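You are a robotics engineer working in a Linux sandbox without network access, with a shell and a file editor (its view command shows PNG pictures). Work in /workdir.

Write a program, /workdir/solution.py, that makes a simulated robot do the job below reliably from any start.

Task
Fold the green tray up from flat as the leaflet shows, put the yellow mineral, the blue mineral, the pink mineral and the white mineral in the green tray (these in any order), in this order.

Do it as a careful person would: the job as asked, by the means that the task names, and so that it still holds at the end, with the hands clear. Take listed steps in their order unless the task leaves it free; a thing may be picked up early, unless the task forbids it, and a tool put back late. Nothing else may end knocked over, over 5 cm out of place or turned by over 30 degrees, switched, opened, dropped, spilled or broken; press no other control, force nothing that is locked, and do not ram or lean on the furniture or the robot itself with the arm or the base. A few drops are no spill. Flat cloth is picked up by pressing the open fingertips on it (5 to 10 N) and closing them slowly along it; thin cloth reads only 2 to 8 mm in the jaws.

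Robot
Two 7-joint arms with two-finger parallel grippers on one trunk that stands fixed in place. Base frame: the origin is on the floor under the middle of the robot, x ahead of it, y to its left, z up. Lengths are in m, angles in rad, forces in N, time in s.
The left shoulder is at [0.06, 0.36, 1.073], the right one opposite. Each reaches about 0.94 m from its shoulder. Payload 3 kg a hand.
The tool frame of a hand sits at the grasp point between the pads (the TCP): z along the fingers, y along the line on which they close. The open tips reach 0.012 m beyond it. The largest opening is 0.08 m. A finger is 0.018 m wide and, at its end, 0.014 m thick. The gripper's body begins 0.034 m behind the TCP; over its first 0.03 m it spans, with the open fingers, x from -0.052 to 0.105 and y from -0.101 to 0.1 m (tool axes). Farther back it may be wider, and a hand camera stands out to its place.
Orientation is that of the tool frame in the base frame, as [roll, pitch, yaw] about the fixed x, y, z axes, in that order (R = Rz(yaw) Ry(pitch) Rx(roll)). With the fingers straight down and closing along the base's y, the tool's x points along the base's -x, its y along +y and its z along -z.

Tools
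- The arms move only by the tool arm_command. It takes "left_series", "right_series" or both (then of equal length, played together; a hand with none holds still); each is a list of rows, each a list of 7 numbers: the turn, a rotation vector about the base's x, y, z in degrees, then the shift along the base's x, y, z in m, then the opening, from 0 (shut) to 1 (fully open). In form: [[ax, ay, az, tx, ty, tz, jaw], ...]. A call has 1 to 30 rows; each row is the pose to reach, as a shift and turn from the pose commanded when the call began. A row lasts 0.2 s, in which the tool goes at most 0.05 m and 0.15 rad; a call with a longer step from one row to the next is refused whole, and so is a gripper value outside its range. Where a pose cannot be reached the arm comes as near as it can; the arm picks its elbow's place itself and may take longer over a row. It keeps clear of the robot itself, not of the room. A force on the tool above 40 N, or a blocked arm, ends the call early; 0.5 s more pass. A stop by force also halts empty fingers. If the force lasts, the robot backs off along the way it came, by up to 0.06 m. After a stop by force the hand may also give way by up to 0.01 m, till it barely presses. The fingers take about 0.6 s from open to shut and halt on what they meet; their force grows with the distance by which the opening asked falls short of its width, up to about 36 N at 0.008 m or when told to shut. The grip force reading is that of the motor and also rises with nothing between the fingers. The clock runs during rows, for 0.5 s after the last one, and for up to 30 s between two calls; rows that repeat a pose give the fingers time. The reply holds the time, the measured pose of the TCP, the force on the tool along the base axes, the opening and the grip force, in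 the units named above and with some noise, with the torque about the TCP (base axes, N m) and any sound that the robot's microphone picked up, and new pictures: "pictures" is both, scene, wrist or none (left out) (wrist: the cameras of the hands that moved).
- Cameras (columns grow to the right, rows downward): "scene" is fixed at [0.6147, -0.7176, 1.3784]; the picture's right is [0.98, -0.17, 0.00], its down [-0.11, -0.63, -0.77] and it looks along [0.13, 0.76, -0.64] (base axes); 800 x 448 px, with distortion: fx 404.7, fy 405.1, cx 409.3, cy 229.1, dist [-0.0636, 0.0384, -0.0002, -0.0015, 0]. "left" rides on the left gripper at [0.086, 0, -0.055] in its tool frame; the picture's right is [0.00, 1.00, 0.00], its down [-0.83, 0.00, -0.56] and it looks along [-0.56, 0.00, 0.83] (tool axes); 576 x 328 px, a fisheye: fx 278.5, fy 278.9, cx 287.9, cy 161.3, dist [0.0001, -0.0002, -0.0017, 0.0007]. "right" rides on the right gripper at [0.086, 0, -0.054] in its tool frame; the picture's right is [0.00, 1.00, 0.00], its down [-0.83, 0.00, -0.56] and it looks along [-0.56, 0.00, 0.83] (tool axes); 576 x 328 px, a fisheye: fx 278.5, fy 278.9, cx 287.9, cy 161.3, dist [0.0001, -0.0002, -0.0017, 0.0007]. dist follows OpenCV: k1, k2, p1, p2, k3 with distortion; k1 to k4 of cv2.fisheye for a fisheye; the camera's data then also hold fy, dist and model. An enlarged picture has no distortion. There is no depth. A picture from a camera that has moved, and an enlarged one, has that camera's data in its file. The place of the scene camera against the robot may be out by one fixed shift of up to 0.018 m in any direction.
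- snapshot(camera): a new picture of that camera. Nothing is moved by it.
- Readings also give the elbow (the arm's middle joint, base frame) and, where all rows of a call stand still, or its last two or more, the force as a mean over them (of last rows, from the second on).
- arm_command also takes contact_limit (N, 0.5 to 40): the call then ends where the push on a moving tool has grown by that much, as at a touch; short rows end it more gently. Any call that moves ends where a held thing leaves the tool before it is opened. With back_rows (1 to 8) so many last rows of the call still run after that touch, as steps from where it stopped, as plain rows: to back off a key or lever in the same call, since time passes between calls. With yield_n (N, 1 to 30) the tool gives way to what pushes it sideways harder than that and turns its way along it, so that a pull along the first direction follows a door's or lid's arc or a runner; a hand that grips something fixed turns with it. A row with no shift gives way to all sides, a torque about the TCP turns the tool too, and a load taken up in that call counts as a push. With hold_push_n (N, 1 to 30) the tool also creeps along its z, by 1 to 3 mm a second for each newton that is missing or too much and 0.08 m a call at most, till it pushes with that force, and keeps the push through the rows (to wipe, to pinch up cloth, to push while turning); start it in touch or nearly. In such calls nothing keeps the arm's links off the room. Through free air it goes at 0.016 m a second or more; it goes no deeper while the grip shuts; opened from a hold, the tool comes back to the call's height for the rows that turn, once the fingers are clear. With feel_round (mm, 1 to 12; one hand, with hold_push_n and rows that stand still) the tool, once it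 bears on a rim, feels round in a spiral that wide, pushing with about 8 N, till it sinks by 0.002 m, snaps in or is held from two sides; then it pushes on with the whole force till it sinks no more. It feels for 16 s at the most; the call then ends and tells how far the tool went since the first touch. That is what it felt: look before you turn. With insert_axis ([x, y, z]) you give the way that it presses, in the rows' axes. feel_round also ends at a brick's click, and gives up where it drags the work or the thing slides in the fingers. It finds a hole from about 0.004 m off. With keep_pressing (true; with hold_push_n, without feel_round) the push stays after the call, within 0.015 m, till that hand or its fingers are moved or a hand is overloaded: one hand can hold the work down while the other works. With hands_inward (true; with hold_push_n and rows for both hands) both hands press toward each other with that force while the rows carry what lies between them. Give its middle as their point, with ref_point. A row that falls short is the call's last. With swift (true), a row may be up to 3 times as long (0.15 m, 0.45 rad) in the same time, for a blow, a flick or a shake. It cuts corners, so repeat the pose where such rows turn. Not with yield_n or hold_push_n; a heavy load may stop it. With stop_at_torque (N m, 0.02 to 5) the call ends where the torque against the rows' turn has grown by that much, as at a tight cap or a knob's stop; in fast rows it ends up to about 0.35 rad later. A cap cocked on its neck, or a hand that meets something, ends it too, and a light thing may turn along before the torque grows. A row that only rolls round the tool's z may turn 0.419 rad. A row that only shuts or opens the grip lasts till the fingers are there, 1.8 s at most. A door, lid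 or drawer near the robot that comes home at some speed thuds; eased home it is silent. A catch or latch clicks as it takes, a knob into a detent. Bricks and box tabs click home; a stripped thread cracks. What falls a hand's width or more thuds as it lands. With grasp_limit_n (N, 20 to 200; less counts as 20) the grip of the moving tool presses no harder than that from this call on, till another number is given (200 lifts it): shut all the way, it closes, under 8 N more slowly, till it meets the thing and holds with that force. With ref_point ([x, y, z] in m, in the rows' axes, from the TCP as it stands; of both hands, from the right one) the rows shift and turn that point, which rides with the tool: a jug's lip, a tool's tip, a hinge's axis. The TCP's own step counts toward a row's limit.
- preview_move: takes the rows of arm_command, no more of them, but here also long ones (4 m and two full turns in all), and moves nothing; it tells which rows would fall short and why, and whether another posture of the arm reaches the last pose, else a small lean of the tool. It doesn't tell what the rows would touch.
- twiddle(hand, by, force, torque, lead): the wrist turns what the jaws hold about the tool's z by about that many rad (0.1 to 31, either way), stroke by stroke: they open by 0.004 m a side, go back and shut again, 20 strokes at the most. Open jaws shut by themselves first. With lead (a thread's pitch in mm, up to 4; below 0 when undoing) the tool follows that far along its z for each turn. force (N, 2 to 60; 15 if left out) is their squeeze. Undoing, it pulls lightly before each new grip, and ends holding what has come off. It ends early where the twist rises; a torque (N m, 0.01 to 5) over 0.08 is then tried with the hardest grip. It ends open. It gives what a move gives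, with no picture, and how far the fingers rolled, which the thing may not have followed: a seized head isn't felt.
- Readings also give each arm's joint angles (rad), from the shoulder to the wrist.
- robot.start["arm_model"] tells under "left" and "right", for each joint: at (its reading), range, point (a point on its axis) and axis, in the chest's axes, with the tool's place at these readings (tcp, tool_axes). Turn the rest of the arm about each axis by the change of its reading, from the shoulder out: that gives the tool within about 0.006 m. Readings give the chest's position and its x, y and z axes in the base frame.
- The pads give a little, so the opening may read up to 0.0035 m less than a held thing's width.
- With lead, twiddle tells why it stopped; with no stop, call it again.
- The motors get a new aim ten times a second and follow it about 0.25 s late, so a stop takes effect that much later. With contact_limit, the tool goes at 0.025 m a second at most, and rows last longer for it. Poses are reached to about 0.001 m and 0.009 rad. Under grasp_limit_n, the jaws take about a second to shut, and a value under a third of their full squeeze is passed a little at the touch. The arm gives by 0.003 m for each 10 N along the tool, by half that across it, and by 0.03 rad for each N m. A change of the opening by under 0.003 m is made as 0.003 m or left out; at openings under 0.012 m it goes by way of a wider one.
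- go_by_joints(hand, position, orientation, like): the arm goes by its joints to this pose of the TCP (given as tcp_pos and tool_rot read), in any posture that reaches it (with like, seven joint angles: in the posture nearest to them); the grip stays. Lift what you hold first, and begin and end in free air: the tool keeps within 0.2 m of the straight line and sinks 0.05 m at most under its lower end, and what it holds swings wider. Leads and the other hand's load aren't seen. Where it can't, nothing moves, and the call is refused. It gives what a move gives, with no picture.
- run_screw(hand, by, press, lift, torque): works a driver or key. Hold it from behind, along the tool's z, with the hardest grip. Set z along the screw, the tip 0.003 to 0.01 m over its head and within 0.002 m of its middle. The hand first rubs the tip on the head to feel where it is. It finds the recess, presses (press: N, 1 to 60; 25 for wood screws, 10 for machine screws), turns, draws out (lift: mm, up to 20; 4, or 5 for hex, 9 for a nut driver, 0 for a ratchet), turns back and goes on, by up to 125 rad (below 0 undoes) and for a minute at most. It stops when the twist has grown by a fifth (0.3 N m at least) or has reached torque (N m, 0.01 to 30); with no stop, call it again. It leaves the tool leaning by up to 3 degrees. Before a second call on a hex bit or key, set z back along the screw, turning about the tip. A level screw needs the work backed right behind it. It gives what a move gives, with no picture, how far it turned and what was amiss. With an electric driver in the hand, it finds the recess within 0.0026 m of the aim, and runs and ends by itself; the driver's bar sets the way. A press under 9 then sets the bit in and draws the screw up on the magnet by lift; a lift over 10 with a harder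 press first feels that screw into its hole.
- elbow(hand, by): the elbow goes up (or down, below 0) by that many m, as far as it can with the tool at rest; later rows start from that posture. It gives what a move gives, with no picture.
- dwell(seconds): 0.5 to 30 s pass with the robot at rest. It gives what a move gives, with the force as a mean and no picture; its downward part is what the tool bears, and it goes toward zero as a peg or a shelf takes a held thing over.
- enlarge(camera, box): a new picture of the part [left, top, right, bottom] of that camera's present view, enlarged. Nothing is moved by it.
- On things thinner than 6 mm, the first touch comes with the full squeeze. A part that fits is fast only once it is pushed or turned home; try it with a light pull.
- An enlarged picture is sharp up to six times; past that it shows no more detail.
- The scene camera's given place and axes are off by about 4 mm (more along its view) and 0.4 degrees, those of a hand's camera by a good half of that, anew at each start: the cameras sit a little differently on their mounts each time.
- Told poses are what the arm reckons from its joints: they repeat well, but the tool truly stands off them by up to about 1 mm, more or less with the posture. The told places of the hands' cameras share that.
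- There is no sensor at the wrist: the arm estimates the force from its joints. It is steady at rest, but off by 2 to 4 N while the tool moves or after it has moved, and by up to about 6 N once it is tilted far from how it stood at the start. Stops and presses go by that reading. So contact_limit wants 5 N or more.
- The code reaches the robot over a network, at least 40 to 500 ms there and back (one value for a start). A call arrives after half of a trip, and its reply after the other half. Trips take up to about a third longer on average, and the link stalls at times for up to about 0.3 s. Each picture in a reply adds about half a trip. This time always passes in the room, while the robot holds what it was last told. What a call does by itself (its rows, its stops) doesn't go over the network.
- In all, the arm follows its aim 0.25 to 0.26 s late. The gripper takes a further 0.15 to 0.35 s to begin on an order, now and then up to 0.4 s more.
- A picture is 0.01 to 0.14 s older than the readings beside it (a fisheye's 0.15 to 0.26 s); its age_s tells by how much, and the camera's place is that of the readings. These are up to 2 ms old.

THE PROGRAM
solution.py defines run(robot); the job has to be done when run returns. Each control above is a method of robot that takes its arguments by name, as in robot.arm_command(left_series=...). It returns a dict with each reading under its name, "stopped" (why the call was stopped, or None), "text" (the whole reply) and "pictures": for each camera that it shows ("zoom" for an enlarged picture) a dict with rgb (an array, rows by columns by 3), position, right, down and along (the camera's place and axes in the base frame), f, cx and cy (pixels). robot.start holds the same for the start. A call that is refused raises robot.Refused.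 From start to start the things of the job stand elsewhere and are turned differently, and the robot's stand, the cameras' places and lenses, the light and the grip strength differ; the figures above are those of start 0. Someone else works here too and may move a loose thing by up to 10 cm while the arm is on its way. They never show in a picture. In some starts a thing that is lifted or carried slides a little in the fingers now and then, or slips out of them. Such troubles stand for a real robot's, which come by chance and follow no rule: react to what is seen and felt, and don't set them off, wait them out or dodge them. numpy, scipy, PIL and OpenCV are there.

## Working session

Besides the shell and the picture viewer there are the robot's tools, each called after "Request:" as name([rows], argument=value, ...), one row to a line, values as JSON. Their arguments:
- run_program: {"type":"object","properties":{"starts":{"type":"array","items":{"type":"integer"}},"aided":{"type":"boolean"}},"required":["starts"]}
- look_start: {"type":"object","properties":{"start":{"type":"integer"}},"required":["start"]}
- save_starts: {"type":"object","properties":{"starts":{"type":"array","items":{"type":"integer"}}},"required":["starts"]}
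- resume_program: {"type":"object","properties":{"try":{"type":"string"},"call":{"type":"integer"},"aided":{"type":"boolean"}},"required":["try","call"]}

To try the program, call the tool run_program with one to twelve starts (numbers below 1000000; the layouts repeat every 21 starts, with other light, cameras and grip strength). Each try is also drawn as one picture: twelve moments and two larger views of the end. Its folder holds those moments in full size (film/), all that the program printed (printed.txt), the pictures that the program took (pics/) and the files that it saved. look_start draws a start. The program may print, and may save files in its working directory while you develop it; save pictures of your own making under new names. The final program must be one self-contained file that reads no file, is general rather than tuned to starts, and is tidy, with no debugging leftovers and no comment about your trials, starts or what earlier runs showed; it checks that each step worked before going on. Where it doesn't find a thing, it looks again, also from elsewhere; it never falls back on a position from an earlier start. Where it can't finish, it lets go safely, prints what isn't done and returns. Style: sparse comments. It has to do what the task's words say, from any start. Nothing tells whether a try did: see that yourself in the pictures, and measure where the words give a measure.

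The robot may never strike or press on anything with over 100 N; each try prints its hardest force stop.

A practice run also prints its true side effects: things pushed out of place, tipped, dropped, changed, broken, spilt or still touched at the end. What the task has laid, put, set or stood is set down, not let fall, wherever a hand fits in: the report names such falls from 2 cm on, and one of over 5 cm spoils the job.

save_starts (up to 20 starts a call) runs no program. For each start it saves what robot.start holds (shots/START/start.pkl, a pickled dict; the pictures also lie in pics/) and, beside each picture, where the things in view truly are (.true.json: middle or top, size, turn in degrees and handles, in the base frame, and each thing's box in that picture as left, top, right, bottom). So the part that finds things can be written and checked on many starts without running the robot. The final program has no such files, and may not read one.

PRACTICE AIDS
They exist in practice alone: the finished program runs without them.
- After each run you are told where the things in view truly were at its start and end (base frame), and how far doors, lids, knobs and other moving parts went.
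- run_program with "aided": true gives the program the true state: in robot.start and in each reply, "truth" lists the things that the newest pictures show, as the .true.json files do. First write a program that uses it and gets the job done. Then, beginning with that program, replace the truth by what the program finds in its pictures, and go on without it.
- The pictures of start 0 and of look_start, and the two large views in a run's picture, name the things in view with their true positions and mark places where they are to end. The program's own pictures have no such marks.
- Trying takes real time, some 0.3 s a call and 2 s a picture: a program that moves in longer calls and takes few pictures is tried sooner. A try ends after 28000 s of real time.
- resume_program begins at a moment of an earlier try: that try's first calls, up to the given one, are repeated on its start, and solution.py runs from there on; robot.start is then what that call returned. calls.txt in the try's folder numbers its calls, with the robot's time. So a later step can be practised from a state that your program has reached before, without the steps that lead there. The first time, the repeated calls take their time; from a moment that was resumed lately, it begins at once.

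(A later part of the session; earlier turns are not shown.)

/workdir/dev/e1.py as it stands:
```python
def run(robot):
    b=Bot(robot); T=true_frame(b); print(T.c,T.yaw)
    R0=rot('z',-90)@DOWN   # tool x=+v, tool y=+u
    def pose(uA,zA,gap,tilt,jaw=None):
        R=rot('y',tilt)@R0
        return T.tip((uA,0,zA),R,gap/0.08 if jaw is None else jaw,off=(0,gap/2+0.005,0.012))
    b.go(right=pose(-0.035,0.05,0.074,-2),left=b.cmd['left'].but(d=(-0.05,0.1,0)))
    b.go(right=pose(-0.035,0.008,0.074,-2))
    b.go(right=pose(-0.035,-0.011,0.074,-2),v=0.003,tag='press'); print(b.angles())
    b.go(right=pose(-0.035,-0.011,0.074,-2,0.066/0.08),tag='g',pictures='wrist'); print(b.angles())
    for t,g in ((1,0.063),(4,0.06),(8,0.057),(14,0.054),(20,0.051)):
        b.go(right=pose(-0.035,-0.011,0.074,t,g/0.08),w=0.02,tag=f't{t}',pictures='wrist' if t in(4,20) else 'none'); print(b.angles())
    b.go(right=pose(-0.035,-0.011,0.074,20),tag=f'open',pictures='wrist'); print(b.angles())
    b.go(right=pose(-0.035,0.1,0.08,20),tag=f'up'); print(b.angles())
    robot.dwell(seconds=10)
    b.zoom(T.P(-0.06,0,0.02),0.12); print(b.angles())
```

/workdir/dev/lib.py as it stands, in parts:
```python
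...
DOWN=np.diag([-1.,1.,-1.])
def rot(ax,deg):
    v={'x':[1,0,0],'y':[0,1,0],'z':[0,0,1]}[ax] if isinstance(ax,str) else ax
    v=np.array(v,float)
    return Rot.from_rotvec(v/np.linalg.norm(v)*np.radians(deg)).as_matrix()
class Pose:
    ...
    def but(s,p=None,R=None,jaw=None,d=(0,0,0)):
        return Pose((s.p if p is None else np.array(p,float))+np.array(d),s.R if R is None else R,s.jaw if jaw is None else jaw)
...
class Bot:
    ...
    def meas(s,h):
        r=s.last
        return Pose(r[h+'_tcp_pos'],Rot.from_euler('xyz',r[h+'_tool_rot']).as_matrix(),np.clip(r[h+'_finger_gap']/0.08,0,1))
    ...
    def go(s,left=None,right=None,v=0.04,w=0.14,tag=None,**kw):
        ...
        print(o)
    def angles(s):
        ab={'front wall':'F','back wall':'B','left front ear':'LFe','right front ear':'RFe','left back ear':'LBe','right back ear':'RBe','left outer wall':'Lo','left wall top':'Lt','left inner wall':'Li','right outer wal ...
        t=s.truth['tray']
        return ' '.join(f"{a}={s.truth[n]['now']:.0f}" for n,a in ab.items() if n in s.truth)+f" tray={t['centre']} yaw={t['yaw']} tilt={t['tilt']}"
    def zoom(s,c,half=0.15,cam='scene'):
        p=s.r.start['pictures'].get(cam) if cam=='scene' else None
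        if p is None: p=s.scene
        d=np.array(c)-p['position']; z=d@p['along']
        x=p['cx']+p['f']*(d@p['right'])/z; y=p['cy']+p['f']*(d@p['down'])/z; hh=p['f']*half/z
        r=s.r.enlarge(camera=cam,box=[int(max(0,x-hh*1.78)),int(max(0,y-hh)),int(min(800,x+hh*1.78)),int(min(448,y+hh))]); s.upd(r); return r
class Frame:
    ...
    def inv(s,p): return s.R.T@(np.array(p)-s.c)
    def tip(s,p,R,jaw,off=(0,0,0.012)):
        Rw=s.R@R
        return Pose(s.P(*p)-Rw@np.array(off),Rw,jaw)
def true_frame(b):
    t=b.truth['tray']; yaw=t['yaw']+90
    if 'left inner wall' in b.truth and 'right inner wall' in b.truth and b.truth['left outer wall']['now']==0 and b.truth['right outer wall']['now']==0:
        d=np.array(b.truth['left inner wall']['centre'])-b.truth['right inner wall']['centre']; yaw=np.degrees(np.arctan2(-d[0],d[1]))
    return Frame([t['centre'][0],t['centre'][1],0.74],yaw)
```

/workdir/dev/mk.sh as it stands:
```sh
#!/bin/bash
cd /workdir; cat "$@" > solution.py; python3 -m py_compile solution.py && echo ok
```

Request:
run_program(starts=[0], aided=true)

```text
start 0: the program ran to its end; ended at 32 s after 13 calls; force stops 2, the hardest at 100 N; side effects: none; picture: runs/006_start0/film.png
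truly, at the start (base frame, m): green tray middle [0.706, -0.057, 0.741], turned -87.0 degrees; yellow mineral middle [0.582, 0.138, 0.758], turned -100.0 degrees; green tray inside top [0.71, -0.057, 0.743], turned -87.0 degrees; blue mineral middle [0.725, 0.27, 0.759], turned -111.0 degrees; pink mineral middle [0.621, -0.37, 0.759], turned -134.0 degrees; white mineral middle [0.807, -0.287, 0.759], turned -75.0 degrees; green tray left front ear middle [0.617, 0.055, 0.741], turned to 0.0 degrees (shut 90.0, open 0.0); green tray left inner wall middle [0.698, 0.114, 0.741], turned to 0.0 degrees (shut 90.0, open 0.0); green tray left wall top middle [0.7, 0.087, 0.741], turned to 0.0 degrees (shut 90.0, open 0.0); green tray left outer wall middle [0.701, 0.06, 0.741], turned to 0.0 degrees (shut 90.0, open 0.0); green tray right front ear middle [0.627, -0.178, 0.741], turned to 0.0 degrees (shut 90.0, open 0.0); green tray left back ear middle [0.785, 0.063, 0.741], turned to 0.0 degrees (shut 90.0, open 0.0); green tray front wall middle [0.621, -0.061, 0.741], turned to 0.0 degrees (shut 90.0, open 0.0); green tray right wall top middle [0.713, -0.202, 0.741], turned to 0.0 degrees (shut 90.0, open 0.0); green tray right inner wall middle [0.714, -0.229, 0.741], turned to 0.0 degrees (shut 90.0, open 0.0); green tray right outer wall middle [0.712, -0.175, 0.741], turned to 0.0 degrees (shut 90.0, open 0.0)
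truly, at the end (base frame, m): green tray middle [0.73, -0.055, 0.741], turned -88.0 degrees; yellow mineral middle [0.582, 0.138, 0.758], turned -100.0 degrees; green tray inside top [0.734, -0.054, 0.743], turned -88.0 degrees; blue mineral middle [0.725, 0.27, 0.759], turned -111.0 degrees; pink mineral middle [0.621, -0.37, 0.759], turned -134.0 degrees; white mineral middle [0.807, -0.287, 0.759], turned -75.0 degrees; green tray front wall middle [0.644, -0.058, 0.742], turned to 0.3 degrees (shut 90.0, open 0.0); green tray right front ear middle [0.65, -0.175, 0.742], turned to 0.1 degrees (shut 90.0, open 0.0); green tray left front ear middle [0.641, 0.059, 0.742], turned to 0.0 degrees (shut 90.0, open 0.0); green tray right outer wall middle [0.735, -0.172, 0.742], turned to 0.8 degrees (shut 90.0, open 0.0); green tray left outer wall middle [0.725, 0.063, 0.742], turned to 0.3 degrees (shut 90.0, open 0.0); green tray right wall top middle [0.736, -0.199, 0.742], turned to -0.0 degrees (shut 90.0, open 0.0); green tray left wall top middle [0.724, 0.09, 0.742], turned to -0.0 degrees (shut 90.0, open 0.0); green tray back wall middle [0.816, -0.051, 0.742], turned to 0.2 degrees (shut 90.0, open 0.0); green tray right inner wall middle [0.737, -0.226, 0.743], turned to -0.0 degrees (shut 90.0, open 0.0); green tray left inner wall middle [0.723, 0.117, 0.742], turned to -0.0 degrees (shut 90.0, open 0.0)
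truly, parts that move: green tray left front ear turns from 90 (shut) to 0 (open) degrees: 0 at the start, 0 to 0 on the way, 0 at the end; green tray left inner wall turns from 90 (shut) to 0 (open) degrees: 0 at the start, 0 to 0 on the way, -0 at the end; green tray left wall top turns from 90 (shut) to 0 (open) degrees: 0 at the start, 0 to 0 on the way, -0 at the end; green tray left outer wall turns from 90 (shut) to 0 (open) degrees: 0 at the start, 0 to 0.4 on the way, 0.3 at the end; green tray right front ear turns from 90 (shut) to 0 (open) degrees: 0 at the start, 0 to 0.1 on the way, 0.1 at the end; green tray left back ear turns from 90 (shut) to 0 (open) degrees: 0 at the start, 0 to 0 on the way, 0 at the end; green tray front wall turns from 90 (shut) to 0 (open) degrees: 0 at the start, 0 to 5.3 on the way, 0.3 at the end; green tray right wall top turns from 90 (shut) to 0 (open) degrees: 0 at the start, 0 to 0 on the way, -0 at the end
[ 0.706 -0.057  0.74 ] 2.6707533916220356
[press] t=6.5 R e=[ 0.6  0.3 14.4] 0.3deg F=[-10.9  -6.5  30.4] g=0.0744
F=0 B=0 LFe=0 RFe=0 LBe=0 Lo=0 Lt=-0 Li=-0 Ro=0 Rt=-0 Ri=-0 tray=[0.706, -0.057, 0.741] yaw=-87.0 tilt=0
[g] t=7.6 R e=[0. 0. 0.] 0.0deg F=[-3.1 -2.   3.5] g=0.0664 STOP:stopped in row 1 (right hand): the force on the tool passed its limit at 50 | stops so far: 1, the hardest at 50 N
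F=0 B=0 LFe=0 RFe=0 LBe=0 Lo=0 Lt=-0 Li=-0 Ro=0 Rt=0 Ri=0 tray=[0.708, -0.057, 0.742] yaw=-87.0 tilt=0
[t1] t=9.5 R e=[ 3.   0.6 12.6] 2.2deg F=[-7.2 -6.9 24.8] g=0.0656 | stops so far: 1, the hardest at 50 N
F=1 B=0 LFe=0 RFe=0 LBe=0 Lo=0 Lt=-0 Li=-0 Ro=0 Rt=0 Ri=0 tray=[0.708, -0.057, 0.741] yaw=-87.0 tilt=0
[t4] t=10.8 R e=[ 2.8  0.6 12.3] 2.2deg F=[-7.1 -6.1 23.4] g=0.0652 | stops so far: 1, the hardest at 50 N
F=5 B=0 LFe=0 RFe=0 LBe=0 Lo=0 Lt=-0 Li=-0 Ro=0 Rt=0 Ri=0 tray=[0.708, -0.057, 0.741] yaw=-87.0 tilt=0
[t8] t=12.2 R e=[0. 0. 0.] 0.0deg F=[-1.3  0.   2.3] g=0.0552 STOP:stopped in row 4 (right hand): the force on the tool passed its limit at 10 | stops so far: 2, the hardest at 100 N
F=0 B=0 LFe=0 RFe=0 LBe=0 Lo=0 Lt=-0 Li=-0 Ro=1 Rt=-0 Ri=-0 tray=[0.721, -0.055, 0.741] yaw=-88.0 tilt=0
[t14] t=14.9 R e=[ 4.4  1.8 11.2] 1.6deg F=[ 0.3 -0.8 19.3] g=0.0548 | stops so far: 2, the hardest at 100 N
F=0 B=0 LFe=0 RFe=0 LBe=0 Lo=0 Lt=-0 Li=-0 Ro=1 Rt=-0 Ri=-0 tray=[0.721, -0.055, 0.741] yaw=-88.0 tilt=0
[t20] t=16.8 R e=[ 5.   1.9 10.7] 1.6deg F=[ 0.  -0.4 18.2] g=0.0512 | stops so far: 2, the hardest at 100 N
F=0 B=0 LFe=0 RFe=0 LBe=0 Lo=0 Lt=-0 Li=-0 Ro=1 Rt=-0 Ri=-0 tray=[0.721, -0.056, 0.741] yaw=-88.0 tilt=0
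[open] t=19.5 R e=[ 6.2  2.7 15.2] 2.4deg F=[-3.6 -1.9  3.6] g=0.0736 | stops so far: 2, the hardest at 100 N
F=0 B=0 LFe=0 RFe=0 LBe=0 Lo=0 Lt=-0 Li=-0 Ro=1 Rt=-0 Ri=-0 tray=[0.731, -0.054, 0.741] yaw=-88.0 tilt=0
[up] t=20.9 R e=[-0.7 -0.2 -0.4] 0.4deg F=[-0.5 -0.8 -0.6] g=0.0776 | stops so far: 2, the hardest at 100 N
F=0 B=0 LFe=0 RFe=0 LBe=0 Lo=0 Lt=-0 Li=-0 Ro=1 Rt=-0 Ri=-0 tray=[0.73, -0.055, 0.741] yaw=-88.0 tilt=0
F=0 B=0 LFe=0 RFe=0 LBe=0 Lo=0 Lt=-0 Li=-0 Ro=1 Rt=-0 Ri=-0 tray=[0.73, -0.055, 0.741] yaw=-88.0 tilt=0
```

```bash
cd /workdir; cat > dev/cam.py <<'E'
def project(pic,P):
    d=np.asarray(P,float)-pic['position']
    x,y,z=d@pic['right'],d@pic['down'],d@pic['along']
    k=pic.get('dist'); model=pic.get('model')
    if model=='fisheye':
        r=np.hypot(x,y)+1e-12; t=np.arctan2(r,z); t2=t*t
        s=t*(1+t2*(k[0]+t2*(k[1]+t2*(k[2]+t2*k[3]))))/r
        a,b=x*s,y*s; ok=t<1.12
    else:
        ok=z>0.02; z=np.where(ok,z,1.); a,b=x/z,y/z; r2=a*a+b*b; ok=ok&(r2<2.0)
        if k is not None and model=='radial':
            s=1+r2*(k[0]+r2*(k[1]+r2*k[4]))
            a,b=a*s+2*k[2]*a*b+k[3]*(r2+2*a*a),b*s+k[2]*(r2+2*b*b)+2*k[3]*a*b
    u=pic['cx']+pic['f']*a; v=pic['cy']+pic.get('fy',pic['f'])*b
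    h,w=pic['rgb'].shape[:2]
    return u,v,ok&(u>=0)&(v>=0)&(u<=w-1)&(v<=h-1)
def sample(pic,P,img=None):
    u,v,ok=project(pic,P)
    out=cv2.remap(pic['rgb'] if img is None else img,u.astype(np.float32),v.astype(np.float32),cv2.INTER_LINEAR)
    return out,ok
E
cat > tmp/ortho.py <<'E'
import numpy as np,cv2,pickle,sys
exec(open('dev/cam.py').read())
tiles=[]
for s in range(20):
    d=pickle.load(open(f'shots/{s}/start.pkl','rb'))
    X,Y=np.meshgrid(np.arange(1.2,0.45,-0.002),np.arange(0.5,-0.5,-0.002),indexing='ij')
    P=np.stack([X,Y,np.full_like(X,0.742)],-1)
    im,ok=sample(d['pictures']['scene'],P); im[~ok]=0
    im=np.ascontiguousarray((255*(im/255.)**0.6).astype(np.uint8)[...,::-1])
    for x in (0.5,0.6,0.9,1.0): 
        r=int((1.2-x)/0.002); im[r,::4]=(0,255,255); cv2.putText(im,str(x),(2,r),0,0.4,(0,255,255))
    im[::4,250]=(0,255,255)
    cv2.putText(im,str(s),(4,16),0,0.6,(0,0,255),2); tiles.append(im)
cv2.imwrite('tmp/m1.png',np.vstack([np.hstack(tiles[i:i+4]) for i in range(0,20,4)]))
E
python3 tmp/ortho.py
```

```text
(no output)
```

View /workdir/tmp/m1.png

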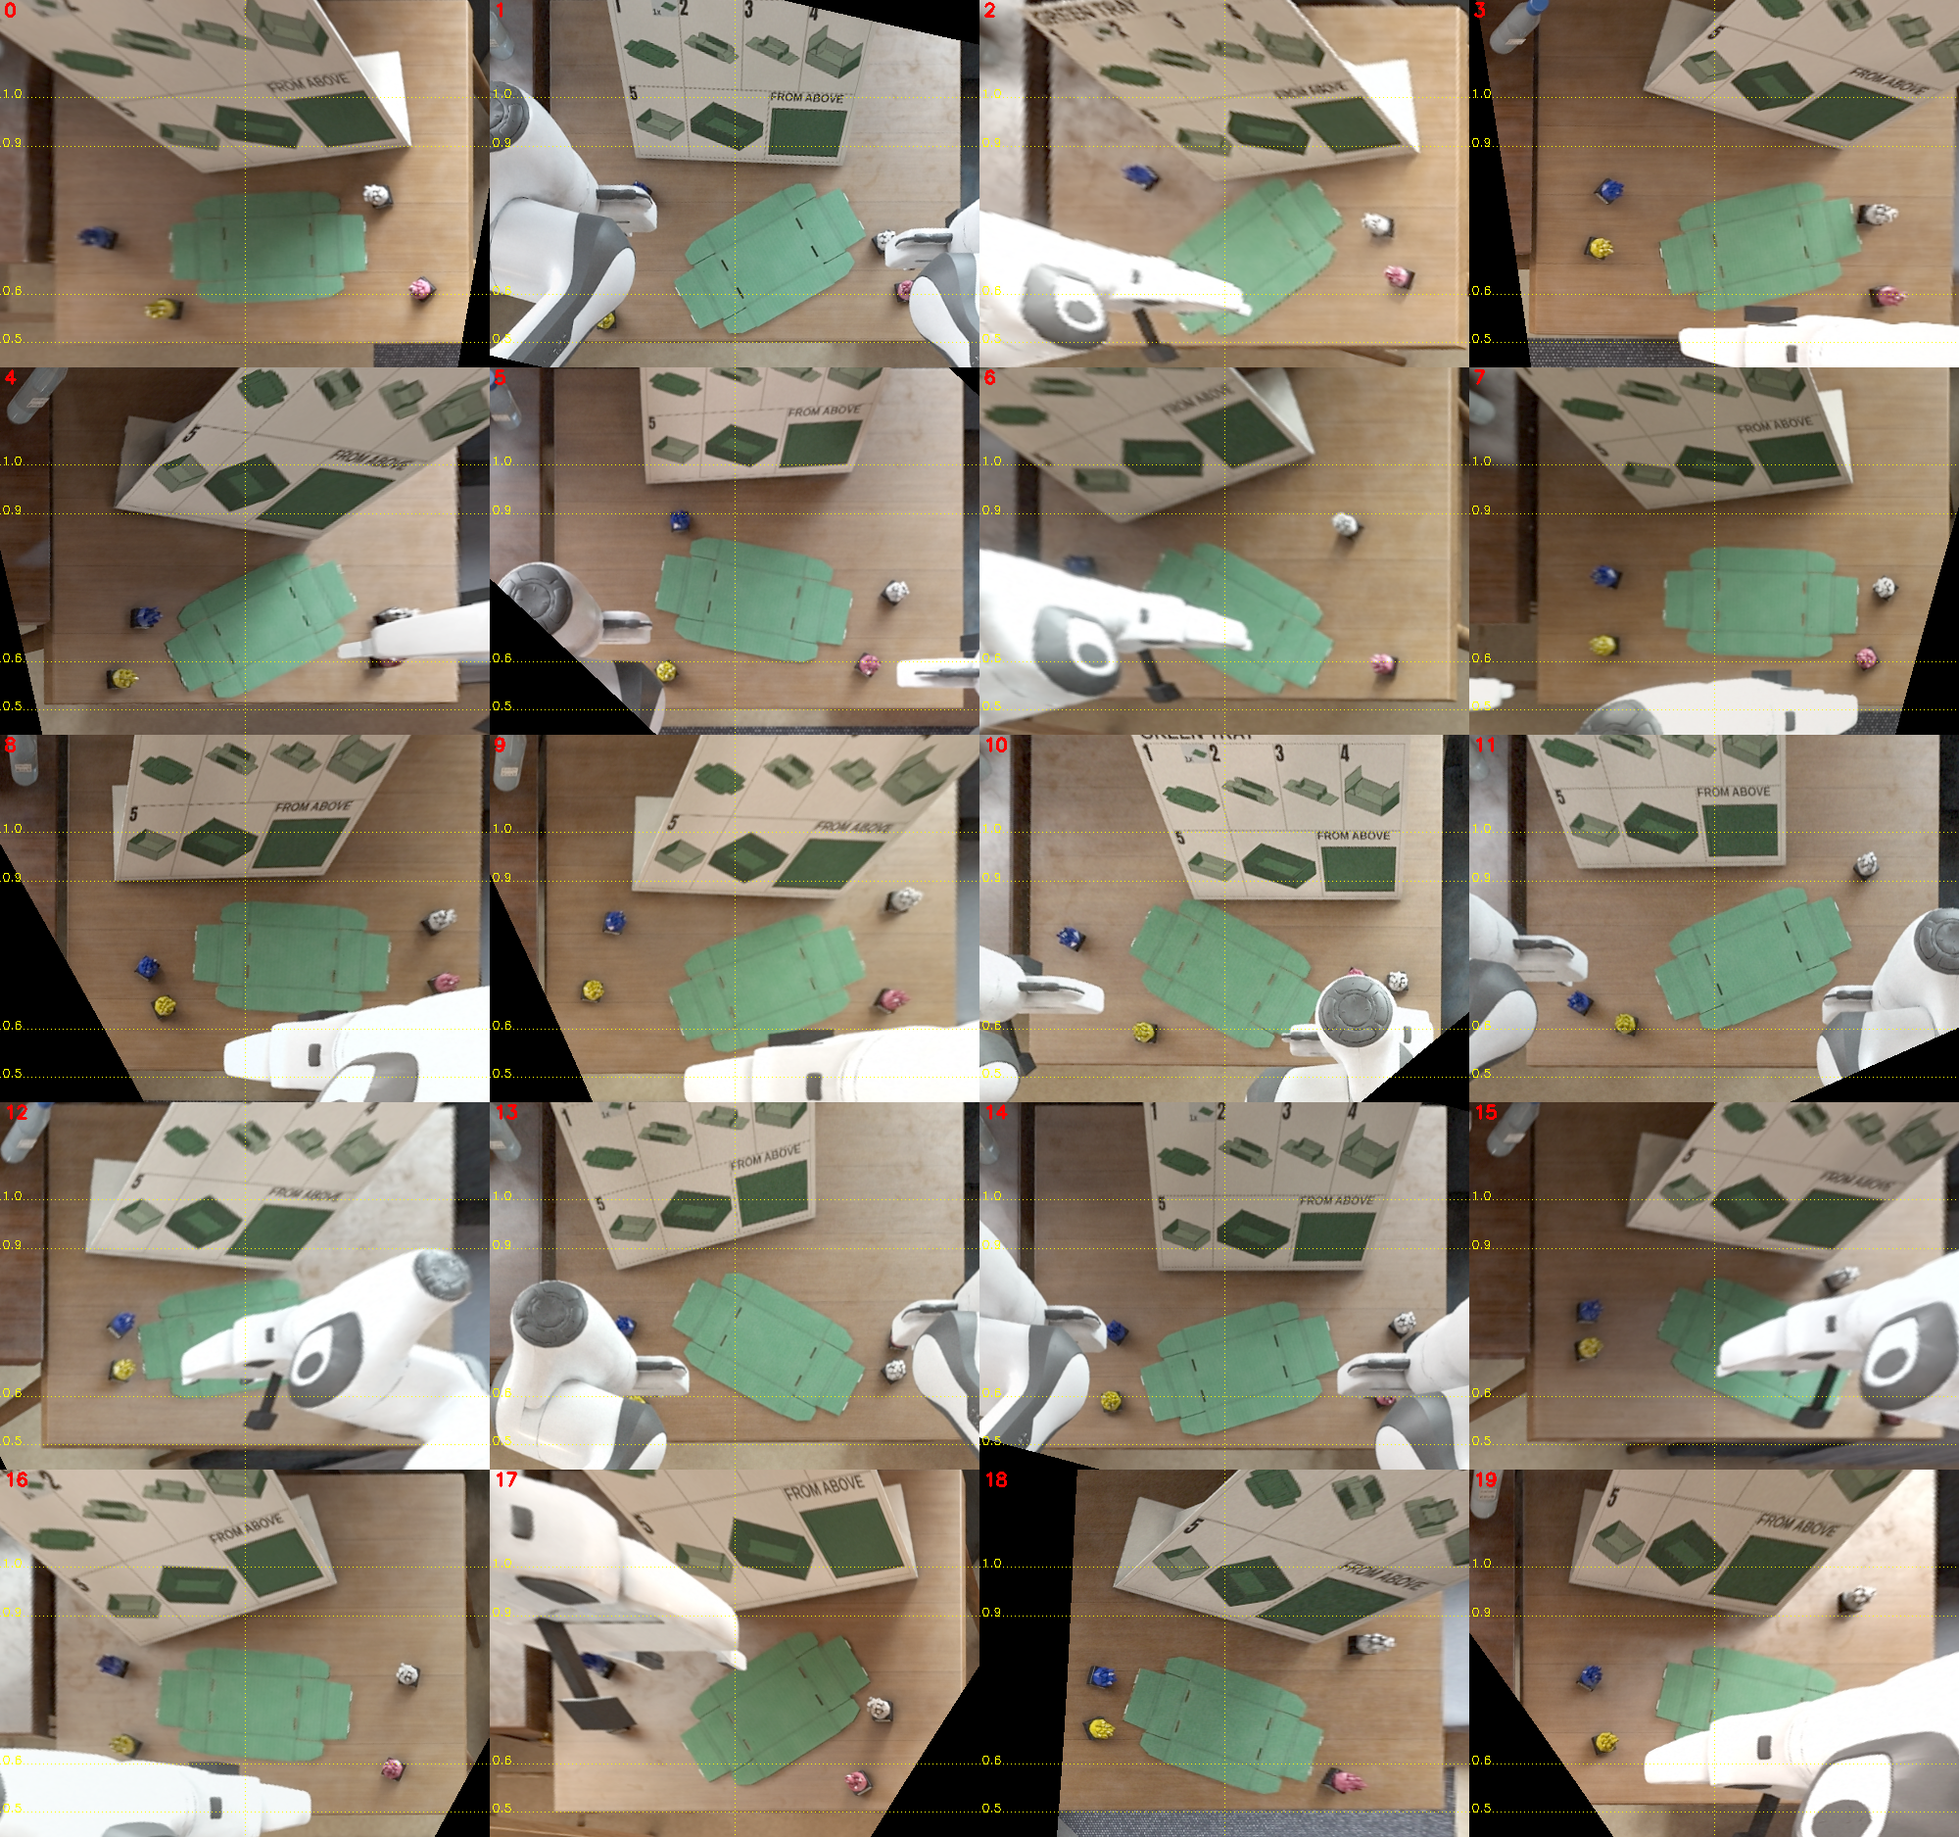

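```bash
cd /workdir; cat > dev/e1.py <<'E'
def run(robot):
    b=Bot(robot); T=true_frame(b); print(T.c,T.yaw)
    Rr=rot('x',30)@rot('z',-90)@DOWN
    b.go(right=T.tip((0.01,-0.03,0.1),Rr,1),left=b.cmd['left'].but(d=(-0.1,0.1,0)))
    b.go(right=T.tip((0.01,-0.03,0.015),Rr,1))
    b.go(right=T.tip((0.01,-0.03,0.004),Rr,1),v=0.004,tag='press')
    T2=Frame([0.568,-0.03,0.74],0)
    b.go(right=T2.tip((0.01,-0.03,0.004),Rr,1),v=0.015,tag='slide'); print(b.angles())
    T=true_frame(b)
    b.go(right=b.cmd['right'].but(d=(0,0,-0.002)),tag='press')
    Rl=rot('y',-60)@DOWN
    toe=(-0.009,0,0.012)
    b.go(left=[T.tip((-0.15,0.08,0.1),Rl,0,toe),T.tip((-0.15,0.08,-0.02),Rl,0,toe),T.tip((-0.095,0.08,-0.02),Rl,0,toe)],tag='under')
    def at(a,r=0.033):
        A=np.radians(a); return T.tip((-0.0615-r*np.cos(A),0.08,r*np.sin(A)),Rl,0,toe)
    b.go(left=at(-10),tag='0'); print(b.angles())
    prev=-10
    for a in (10,20,30,45,60,75,90,105):
        b.go(left=[at(x) for x in np.linspace(prev,a,4)[1:]]+[at(a)]*3,v=0.01); F=b.last['left_mean force']; on=b.angles()
        prev=max(-10,a-45)
        b.go(left=[at(x) for x in np.linspace(a,prev,4)[1:]]+[at(prev)]*3,v=0.01); F2=b.last['left_mean force']
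        print(a,F,F2,on.split()[0],on[on.index('tray'):],'->',b.angles().split()[0])
    b.go(left=T.tip((-0.15,0.08,0.03),Rl,0,toe),tag='away',pictures='both');print(b.angles())
    robot.dwell(seconds=15)
    b.zoom(T.P(-0.06,0,0.02),0.12); print(b.angles())
E
dev/mk.sh dev/lib.py dev/e1.py
```

```text
ok
```

Request:
run_program(starts=[7], aided=true)

```text
start 7: the program ran to its end; ended at 63 s after 26 calls; force stops 0; side effects: sp tray is still touched; sp tray front is still touched; picture: runs/007_start7/film.png
truly, at the start (base frame, m): green tray middle [0.72, -0.08, 0.741], turned -92.0 degrees; yellow mineral middle [0.63, 0.228, 0.758], turned -90.0 degrees; green tray inside top [0.724, -0.08, 0.743], turned -92.0 degrees; blue mineral middle [0.769, 0.227, 0.759], turned -110.0 degrees; pink mineral middle [0.606, -0.298, 0.759], turned -61.0 degrees; white mineral middle [0.748, -0.335, 0.759], turned -39.0 degrees; green tray right front ear middle [0.632, -0.194, 0.741], turned to 0.0 degrees (shut 90.0, open 0.0); green tray right inner wall middle [0.714, -0.252, 0.741], turned to 0.0 degrees (shut 90.0, open 0.0); green tray right wall top middle [0.715, -0.225, 0.741], turned to 0.0 degrees (shut 90.0, open 0.0); green tray right outer wall middle [0.716, -0.198, 0.741], turned to 0.0 degrees (shut 90.0, open 0.0); green tray left front ear middle [0.639, 0.039, 0.741], turned to 0.0 degrees (shut 90.0, open 0.0); green tray front wall middle [0.634, -0.078, 0.741], turned to 0.0 degrees (shut 90.0, open 0.0); green tray left inner wall middle [0.726, 0.091, 0.741], turned to 0.0 degrees (shut 90.0, open 0.0); green tray left wall top middle [0.725, 0.064, 0.741], turned to 0.0 degrees (shut 90.0, open 0.0);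 green tray left outer wall middle [0.724, 0.037, 0.741], turned to 0.0 degrees (shut 90.0, open 0.0); green tray right back ear middle [0.8, -0.2, 0.741], turned to 0.0 degrees (shut 90.0, open 0.0)
truly, at the end (base frame, m): green tray middle [0.629, -0.056, 0.741], turned -104.0 degrees; yellow mineral middle [0.63, 0.228, 0.758], turned -90.0 degrees; green tray inside top [0.633, -0.057, 0.743], turned -104.0 degrees; blue mineral middle [0.769, 0.227, 0.759], turned -110.0 degrees; pink mineral middle [0.606, -0.298, 0.759], turned -61.0 degrees; white mineral middle [0.748, -0.335, 0.759], turned -39.0 degrees; green tray front wall middle [0.546, -0.036, 0.741], turned to -0.0 degrees (shut 90.0, open 0.0); green tray right front ear middle [0.519, -0.15, 0.742], turned to 0.1 degrees (shut 90.0, open 0.0); green tray right outer wall middle [0.601, -0.171, 0.741], turned to 0.0 degrees (shut 90.0, open 0.0); green tray right wall top middle [0.594, -0.197, 0.742], turned to -0.0 degrees (shut 90.0, open 0.0); green tray back wall middle [0.712, -0.077, 0.742], turned to 0.0 degrees (shut 90.0, open 0.0); green tray left front ear middle [0.575, 0.077, 0.742], turned to 0.0 degrees (shut 90.0, open 0.0); green tray left outer wall middle [0.657, 0.058, 0.742], turned to 0.0 degrees (shut 90.0, open 0.0); green tray right inner wall middle [0.588, -0.223, 0.741], turned to 0.0 degrees (shut 90.0, open 0.0); green tray right back ear middle [0.683, -0.19, 0.742], turned to 0.0 degrees (shut 90.0, open 0.0); green tray left wall top middle [0.664, 0.084, 0.742], turned to -0.0 degrees (shut 90.0, open 0.0)
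truly, parts that move: green tray right front ear turns from 90 (shut) to 0 (open) degrees: 0 at the start, 0 to 0.1 on the way, 0.1 at the end; green tray right inner wall turns from 90 (shut) to 0 (open) degrees: 0 at the start, 0 to 0 on the way, 0 at the end; green tray right wall top turns from 90 (shut) to 0 (open) degrees: 0 at the start, 0 to 0 on the way, -0 at the end; green tray right outer wall turns from 90 (shut) to 0 (open) degrees: 0 at the start, 0 to 0 on the way, 0 at the end; green tray left front ear turns from 90 (shut) to 0 (open) degrees: 0 at the start, 0 to 0 on the way, 0 at the end; green tray front wall turns from 90 (shut) to 0 (open) degrees: 0 at the start, 0 to 0 on the way, -0 at the end; green tray left inner wall turns from 90 (shut) to 0 (open) degrees: 0 at the start, 0 to 0 on the way, 0 at the end; green tray left wall top turns from 90 (shut) to 0 (open) degrees: 0 at the start, 0 to 0 on the way, -0 at the end
[ 0.72 -0.08  0.74] -2.003699838123188
[press] t=5.5 R e=[0.9 0.2 4. ] 0.3deg F=[-1.6 -1.   5.6] g=0.0799
[slide] t=8.3 R e=[ 1.7 -1.   3.8] 0.3deg F=[ 3.5 -2.   7.5] g=0.0796
F=-0 B=0 LFe=0 RFe=0 LBe=0 RBe=0 Lo=0 Lt=-0 Li=0 Ro=0 Rt=-0 Ri=0 tray=[0.629, -0.057, 0.742] yaw=-104.0 tilt=0
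[press] t=9.1 R e=[ 1.6 -1.   5.6] 0.3deg F=[ 0.4 -3.6 13.3] g=0.0796
[under] t=13.7 L e=[-51.5  27.4 123.7] 1.4deg F=[-1.   0.4  1.8] g=0.0 | left hand out of reach, approached as far as the arm can: row 8 (row 8: joint 2, 5 at its end (1 is at the shoulder); short by 0.006 m and 0.017 rad)
[0] t=14.5 L e=[-51.1  26.8 124.4] 1.3deg F=[-1.5 -1.3  1.9] g=0.0
F=-0 B=0 LFe=0 RFe=0 LBe=0 RBe=0 Lo=0 Lt=-0 Li=0 Ro=0 Rt=-0 Ri=0 tray=[0.629, -0.057, 0.741] yaw=-104.0 tilt=0
10 [-2.06, -0.22, -1.16] [-1.25, 0.79, -1.2] F=-0 tray=[0.629, -0.057, 0.741] yaw=-104.0 tilt=0 -> F=-0
20 [-1.84, 0.21, 0.65] [-2.17, -1.35, 0.15] F=-0 tray=[0.629, -0.057, 0.741] yaw=-104.0 tilt=0 -> F=-0
30 [-1.84, -0.93, 0.16] [-1.7, 0.01, 1.57] F=-0 tray=[0.629, -0.057, 0.741] yaw=-104.0 tilt=0 -> F=-0
45 [-0.73, -0.76, -0.07] [-1.63, -1.55, 1.19] F=-0 tray=[0.629, -0.057, 0.741] yaw=-104.0 tilt=0 -> F=-0
60 [-1.81, -0.16, -0.84] [-0.4, -1.71, 0.39] F=-0 tray=[0.629, -0.057, 0.741] yaw=-104.0 tilt=0 -> F=-0
75 [-2.49, 0.21, -0.77] [-1.96, -0.66, -0.21] F=-0 tray=[0.629, -0.057, 0.741] yaw=-104.0 tilt=0 -> F=-0
90 [-0.57, -0.46, 0.11] [0.84, -0.73, -0.27] F=-0 tray=[0.629, -0.057, 0.741] yaw=-104.0 tilt=0 -> F=-0
105 [-1.31, 0.82, 0.26] [-2.58, 0.99, 0.44] F=-0 tray=[0.629, -0.057, 0.741] yaw=-104.0 tilt=0 -> F=-0
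[away] t=47.2 L e=[-51.8  27.1 123.8] 1.2deg F=[-1.2 -1.  -0.1] g=0.0
F=-0 B=0 LFe=0 RFe=0 LBe=0 RBe=0 Lo=0 Lt=-0 Li=0 Ro=0 Rt=-0 Ri=0 tray=[0.629, -0.056, 0.741] yaw=-104.0 tilt=0
F=-0 B=0 LFe=0 RFe=0 LBe=0 RBe=0 Lo=0 Lt=-0 Li=0 Ro=0 Rt=-0 Ri=0 tray=[0.629, -0.056, 0.741] yaw=-104.0 tilt=0
```

```bash
cd /workdir; cat > dev/e1.py <<'E'
def run(robot):
    b=Bot(robot); T=true_frame(b); print(T.c,T.yaw)
    Rr=rot('x',10)@rot('z',-90)@DOWN
    Rl=rot('z',-90)@DOWN
    toe=(-0.009,0,0.012)
    b.go(right=T.tip((0.0,-0.02,0.1),Rr,1),left=T.tip((0,0.205,0.1),Rl,0,toe))
    b.go(right=T.tip((0.0,-0.02,0.012),Rr,1),left=T.tip((0,0.205,0.01),Rl,0,toe))
    b.go(right=T.tip((0.0,-0.02,-0.003),Rr,1),left=T.tip((0,0.205,-0.0005),Rl,0,toe),v=0.004,tag='press')
    def at(a,r=0.098):
        A=np.radians(a); return T.tip((0,0.093+r*np.cos(A),r*np.sin(A)-0.0005),Rl,0,toe)
    b.go(left=at(0,0.098),v=0.003,tag='push'); print(b.angles(),T.inv(b.meas('left').p))
    for a in (1,2,4,8,14,20,30):
        b.go(left=at(a,0.098),v=0.004,tag=f'a{a}'); print(b.angles())
    b.go(left=b.cmd['left'].but(d=T.R@[0,0.04,0]),tag='away',pictures='both');print(b.angles())
    robot.dwell(seconds=5)
    b.zoom(T.P(-0.0,0.1,0.02),0.12); print(b.angles())
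E
dev/mk.sh dev/lib.py dev/e1.py
```

```text
ok
```

Request:
run_program(starts=[8], aided=true)

```text
start 8: the program ran to its end; ended at 22 s after 14 calls; force stops 0; side effects: sp tray is still touched; picture: runs/008_start8/film.png
truly, at the start (base frame, m): green tray middle [0.739, -0.075, 0.741], turned -93.0 degrees; yellow mineral middle [0.639, 0.184, 0.758], turned -66.0 degrees; green tray inside top [0.743, -0.075, 0.743], turned -93.0 degrees; blue mineral middle [0.716, 0.218, 0.759], turned -123.0 degrees; pink mineral middle [0.686, -0.375, 0.759], turned -64.0 degrees; white mineral middle [0.811, -0.361, 0.759], turned -50.0 degrees; green tray left front ear middle [0.661, 0.046, 0.741], turned to 0.0 degrees (shut 90.0, open 0.0); green tray right front ear middle [0.649, -0.187, 0.741], turned to 0.0 degrees (shut 90.0, open 0.0); green tray front wall middle [0.654, -0.071, 0.741], turned to 0.0 degrees (shut 90.0, open 0.0); green tray left inner wall middle [0.748, 0.096, 0.741], turned to 0.0 degrees (shut 90.0, open 0.0); green tray left wall top middle [0.747, 0.069, 0.741], turned to 0.0 degrees (shut 90.0, open 0.0); green tray left outer wall middle [0.745, 0.042, 0.741], turned to 0.0 degrees (shut 90.0, open 0.0); green tray right inner wall middle [0.73, -0.247, 0.741], turned to 0.0 degrees (shut 90.0, open 0.0); green tray right wall top middle [0.731, -0.22, 0.741], turned to 0.0 degrees (shut 90.0, open 0.0); green tray right outer wall middle [0.733, -0.193, 0.741], turned to 0.0 degrees (shut 90.0, open 0.0); green tray left back ear middle [0.83, 0.037, 0.741], turned to 0.0 degrees (shut 90.0, open 0.0)
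truly, at the end (base frame, m): green tray middle [0.74, -0.075, 0.741], turned -93.0 degrees; yellow mineral middle [0.639, 0.184, 0.758], turned -66.0 degrees; green tray inside top [0.744, -0.076, 0.743], turned -93.0 degrees; blue mineral middle [0.716, 0.218, 0.759], turned -123.0 degrees; green tray left inner wall middle [0.749, 0.096, 0.743], turned to 0.2 degrees (shut 90.0, open 0.0); green tray front wall middle [0.654, -0.071, 0.742], turned to 0.0 degrees (shut 90.0, open 0.0); green tray back wall middle [0.826, -0.08, 0.742], turned to 0.0 degrees (shut 90.0, open 0.0); green tray right outer wall middle [0.734, -0.193, 0.742], turned to 0.0 degrees (shut 90.0, open 0.0); green tray left wall top middle [0.748, 0.069, 0.742], turned to 0.4 degrees (shut 90.0, open 0.0); green tray left outer wall middle [0.746, 0.042, 0.742], turned to 1.0 degrees (shut 90.0, open 0.0); green tray right front ear middle [0.65, -0.188, 0.742], turned to 0.0 degrees (shut 90.0, open 0.0); green tray right back ear middle [0.818, -0.197, 0.742], turned to 0.0 degrees (shut 90.0, open 0.0); green tray left front ear middle [0.662, 0.046, 0.742], turned to 0.0 degrees (shut 90.0, open 0.0); green tray left back ear middle [0.831, 0.037, 0.742], turned to 0.0 degrees (shut 90.0, open 0.0); tray leaflet middle [0.995, 0.077, 0.873], turned -88.0 degrees
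truly, parts that move: green tray left front ear turns from 90 (shut) to 0 (open) degrees: 0 at the start, 0 to 0 on the way, 0 at the end; green tray right front ear turns from 90 (shut) to 0 (open) degrees: 0 at the start, 0 to 0 on the way, 0 at the end; green tray front wall turns from 90 (shut) to 0 (open) degrees: 0 at the start, 0 to 0 on the way, 0 at the end; green tray left inner wall turns from 90 (shut) to 0 (open) degrees: 0 at the start, 0 to 0.2 on the way, 0.2 at the end; green tray left wall top turns from 90 (shut) to 0 (open) degrees: 0 at the start, 0 to 0.4 on the way, 0.4 at the end; green tray left outer wall turns from 90 (shut) to 0 (open) degrees: 0 at the start, 0 to 1.5 on the way, 1 at the end; green tray right inner wall turns from 90 (shut) to 0 (open) degrees: 0 at the start, 0 to 0 on the way, 0 at the end; green tray right wall top turns from 90 (shut) to 0 (open) degrees: 0 at the start, 0 to 0 on the way, -0 at the end
[ 0.739 -0.075  0.74 ] -3.0040199786950685
[press] t=5.8 L e=[-0.7 -0.1  0.7] 0.1deg F=[-0.7  0.4  2.4] g=0.0 R e=[ 0.7 -0.1  7.3] 0.2deg F=[-4.9 -1.7 13.3] g=0.0801
[push] t=7.4 L e=[-0.2  2.3  1. ] 0.1deg F=[0.2 6.2 2. ] g=0.0
F=0 B=0 LFe=0 RFe=0 LBe=0 RBe=0 Lo=0 Lt=0 Li=-0 Ro=0 Rt=-0 Ri=0 tray=[0.74, -0.075, 0.741] yaw=-93.0 tilt=0 [-0.0003  0.2023  0.0125]
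[a1] t=8.2 L e=[-0.1  2.3 -0.1] 0.2deg F=[ 1.1  5.2 -0.2] g=0.0
F=0 B=0 LFe=0 RFe=0 LBe=0 RBe=0 Lo=0 Lt=0 Li=-0 Ro=0 Rt=-0 Ri=0 tray=[0.74, -0.075, 0.741] yaw=-93.0 tilt=0
[a2] t=9.1 L e=[ 0.   2.5 -0.3] 0.2deg F=[ 1.4  4.7 -0.7] g=0.0
F=0 B=0 LFe=0 RFe=0 LBe=0 RBe=0 Lo=1 Lt=0 Li=-0 Ro=0 Rt=-0 Ri=0 tray=[0.74, -0.075, 0.741] yaw=-93.0 tilt=0
[a4] t=9.9 L e=[-0.6  2.4 -0.4] 0.2deg F=[ 0.3  4.8 -0.8] g=0.0
F=0 B=0 LFe=0 RFe=0 LBe=0 RBe=0 Lo=2 Lt=0 Li=0 Ro=0 Rt=-0 Ri=0 tray=[0.74, -0.076, 0.741] yaw=-93.0 tilt=0
[a8] t=11.0 L e=[-0.6 -0.6  0.4] 0.1deg F=[-0.2 -0.2 -0.7] g=0.0
F=0 B=0 LFe=0 RFe=0 LBe=0 RBe=0 Lo=1 Lt=0 Li=0 Ro=0 Rt=-0 Ri=0 tray=[0.74, -0.076, 0.741] yaw=-93.0 tilt=0
[a14] t=12.2 L e=[-0.5 -0.1  0.2] 0.1deg F=[-0.5 -0.6 -1.8] g=0.0
F=0 B=0 LFe=0 RFe=0 LBe=0 RBe=0 Lo=1 Lt=0 Li=0 Ro=0 Rt=-0 Ri=0 tray=[0.74, -0.076, 0.741] yaw=-93.0 tilt=0
[a20] t=13.4 L e=[-0.5 -0.1  0.5] 0.1deg F=[-1.2  0.8 -0.4] g=0.0
F=0 B=0 LFe=0 RFe=0 LBe=0 RBe=0 Lo=1 Lt=0 Li=0 Ro=0 Rt=-0 Ri=0 tray=[0.74, -0.075, 0.741] yaw=-93.0 tilt=0
[a30] t=15.1 L e=[-0.2 -0.6  0.7] 0.1deg F=[-0.8  1.1  1.2] g=0.0
F=0 B=0 LFe=0 RFe=0 LBe=0 RBe=0 Lo=1 Lt=0 Li=0 Ro=0 Rt=-0 Ri=0 tray=[0.74, -0.075, 0.741] yaw=-93.0 tilt=0
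[away] t=15.9 L e=[-0.9 -0.2  1.3] 0.1deg F=[-1.3 -0.9 -0.4] g=0.0
F=0 B=0 LFe=0 RFe=0 LBe=0 RBe=0 Lo=1 Lt=0 Li=0 Ro=0 Rt=-0 Ri=0 tray=[0.74, -0.075, 0.741] yaw=-93.0 tilt=0
F=0 B=0 LFe=0 RFe=0 LBe=0 RBe=0 Lo=1 Lt=0 Li=0 Ro=0 Rt=-0 Ri=0 tray=[0.74, -0.075, 0.741] yaw=-93.0 tilt=0
```

```bash
cd /workdir; python3 - <<'E'
s=open('dev/lib.py').read()
s=s.replace("""    def angles(s):""","""    def angles(s,only=None):""").replace("""{s.truth[n]['now']:.0f}" for n,a in ab.items() if n in s.truth)""","""{s.truth[n]['now']:.1f}" for n,a in ab.items() if n in s.truth and (abs(s.truth[n]['now'])>0.15 if only is None else a in only.split()))""")
open('dev/lib.py','w').write(s)
E
cat > dev/e1.py <<'E'
def run(robot):
    b=Bot(robot); T=true_frame(b); print(T.c,T.yaw)
    Rr=rot('x',10)@rot('z',-90)@DOWN
    Rl=rot('x',-5)@DOWN
    toe=(0,0.04,0.012)
    b.go(right=T.tip((0.0,-0.07,0.1),Rr,1),left=T.tip((0,0.205,0.1),Rl,1,toe))
    b.go(right=T.tip((0.0,-0.07,0.012),Rr,1),left=T.tip((0,0.205,0.01),Rl,1,toe))
    b.go(right=T.tip((0.0,-0.07,-0.004),Rr,1),left=T.tip((0,0.205,0.000),Rl,1,toe),v=0.004,tag='press')
    def at(a,r=0.098):
        A=np.radians(a); return T.tip((0,0.093+r*np.cos(A),r*np.sin(A)),Rl,1,toe)
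    b.go(left=at(0,0.094),v=0.003,tag='push',pictures='wrist'); print(b.angles(),T.inv(b.meas('left').p))
    for a in (1,2,4,8,14,20,30):
        b.go(left=at(a,0.094),v=0.002,tag=f'a{a}'); print(b.angles())
    b.go(left=b.cmd['left'].but(d=T.R@[0,0.04,0]),tag='away',pictures='both');print(b.angles())
    robot.dwell(seconds=5)
    b.zoom(T.P(-0.0,0.1,0.02),0.12); print(b.angles())
E
dev/mk.sh dev/lib.py dev/e1.py
```

```text
ok
```

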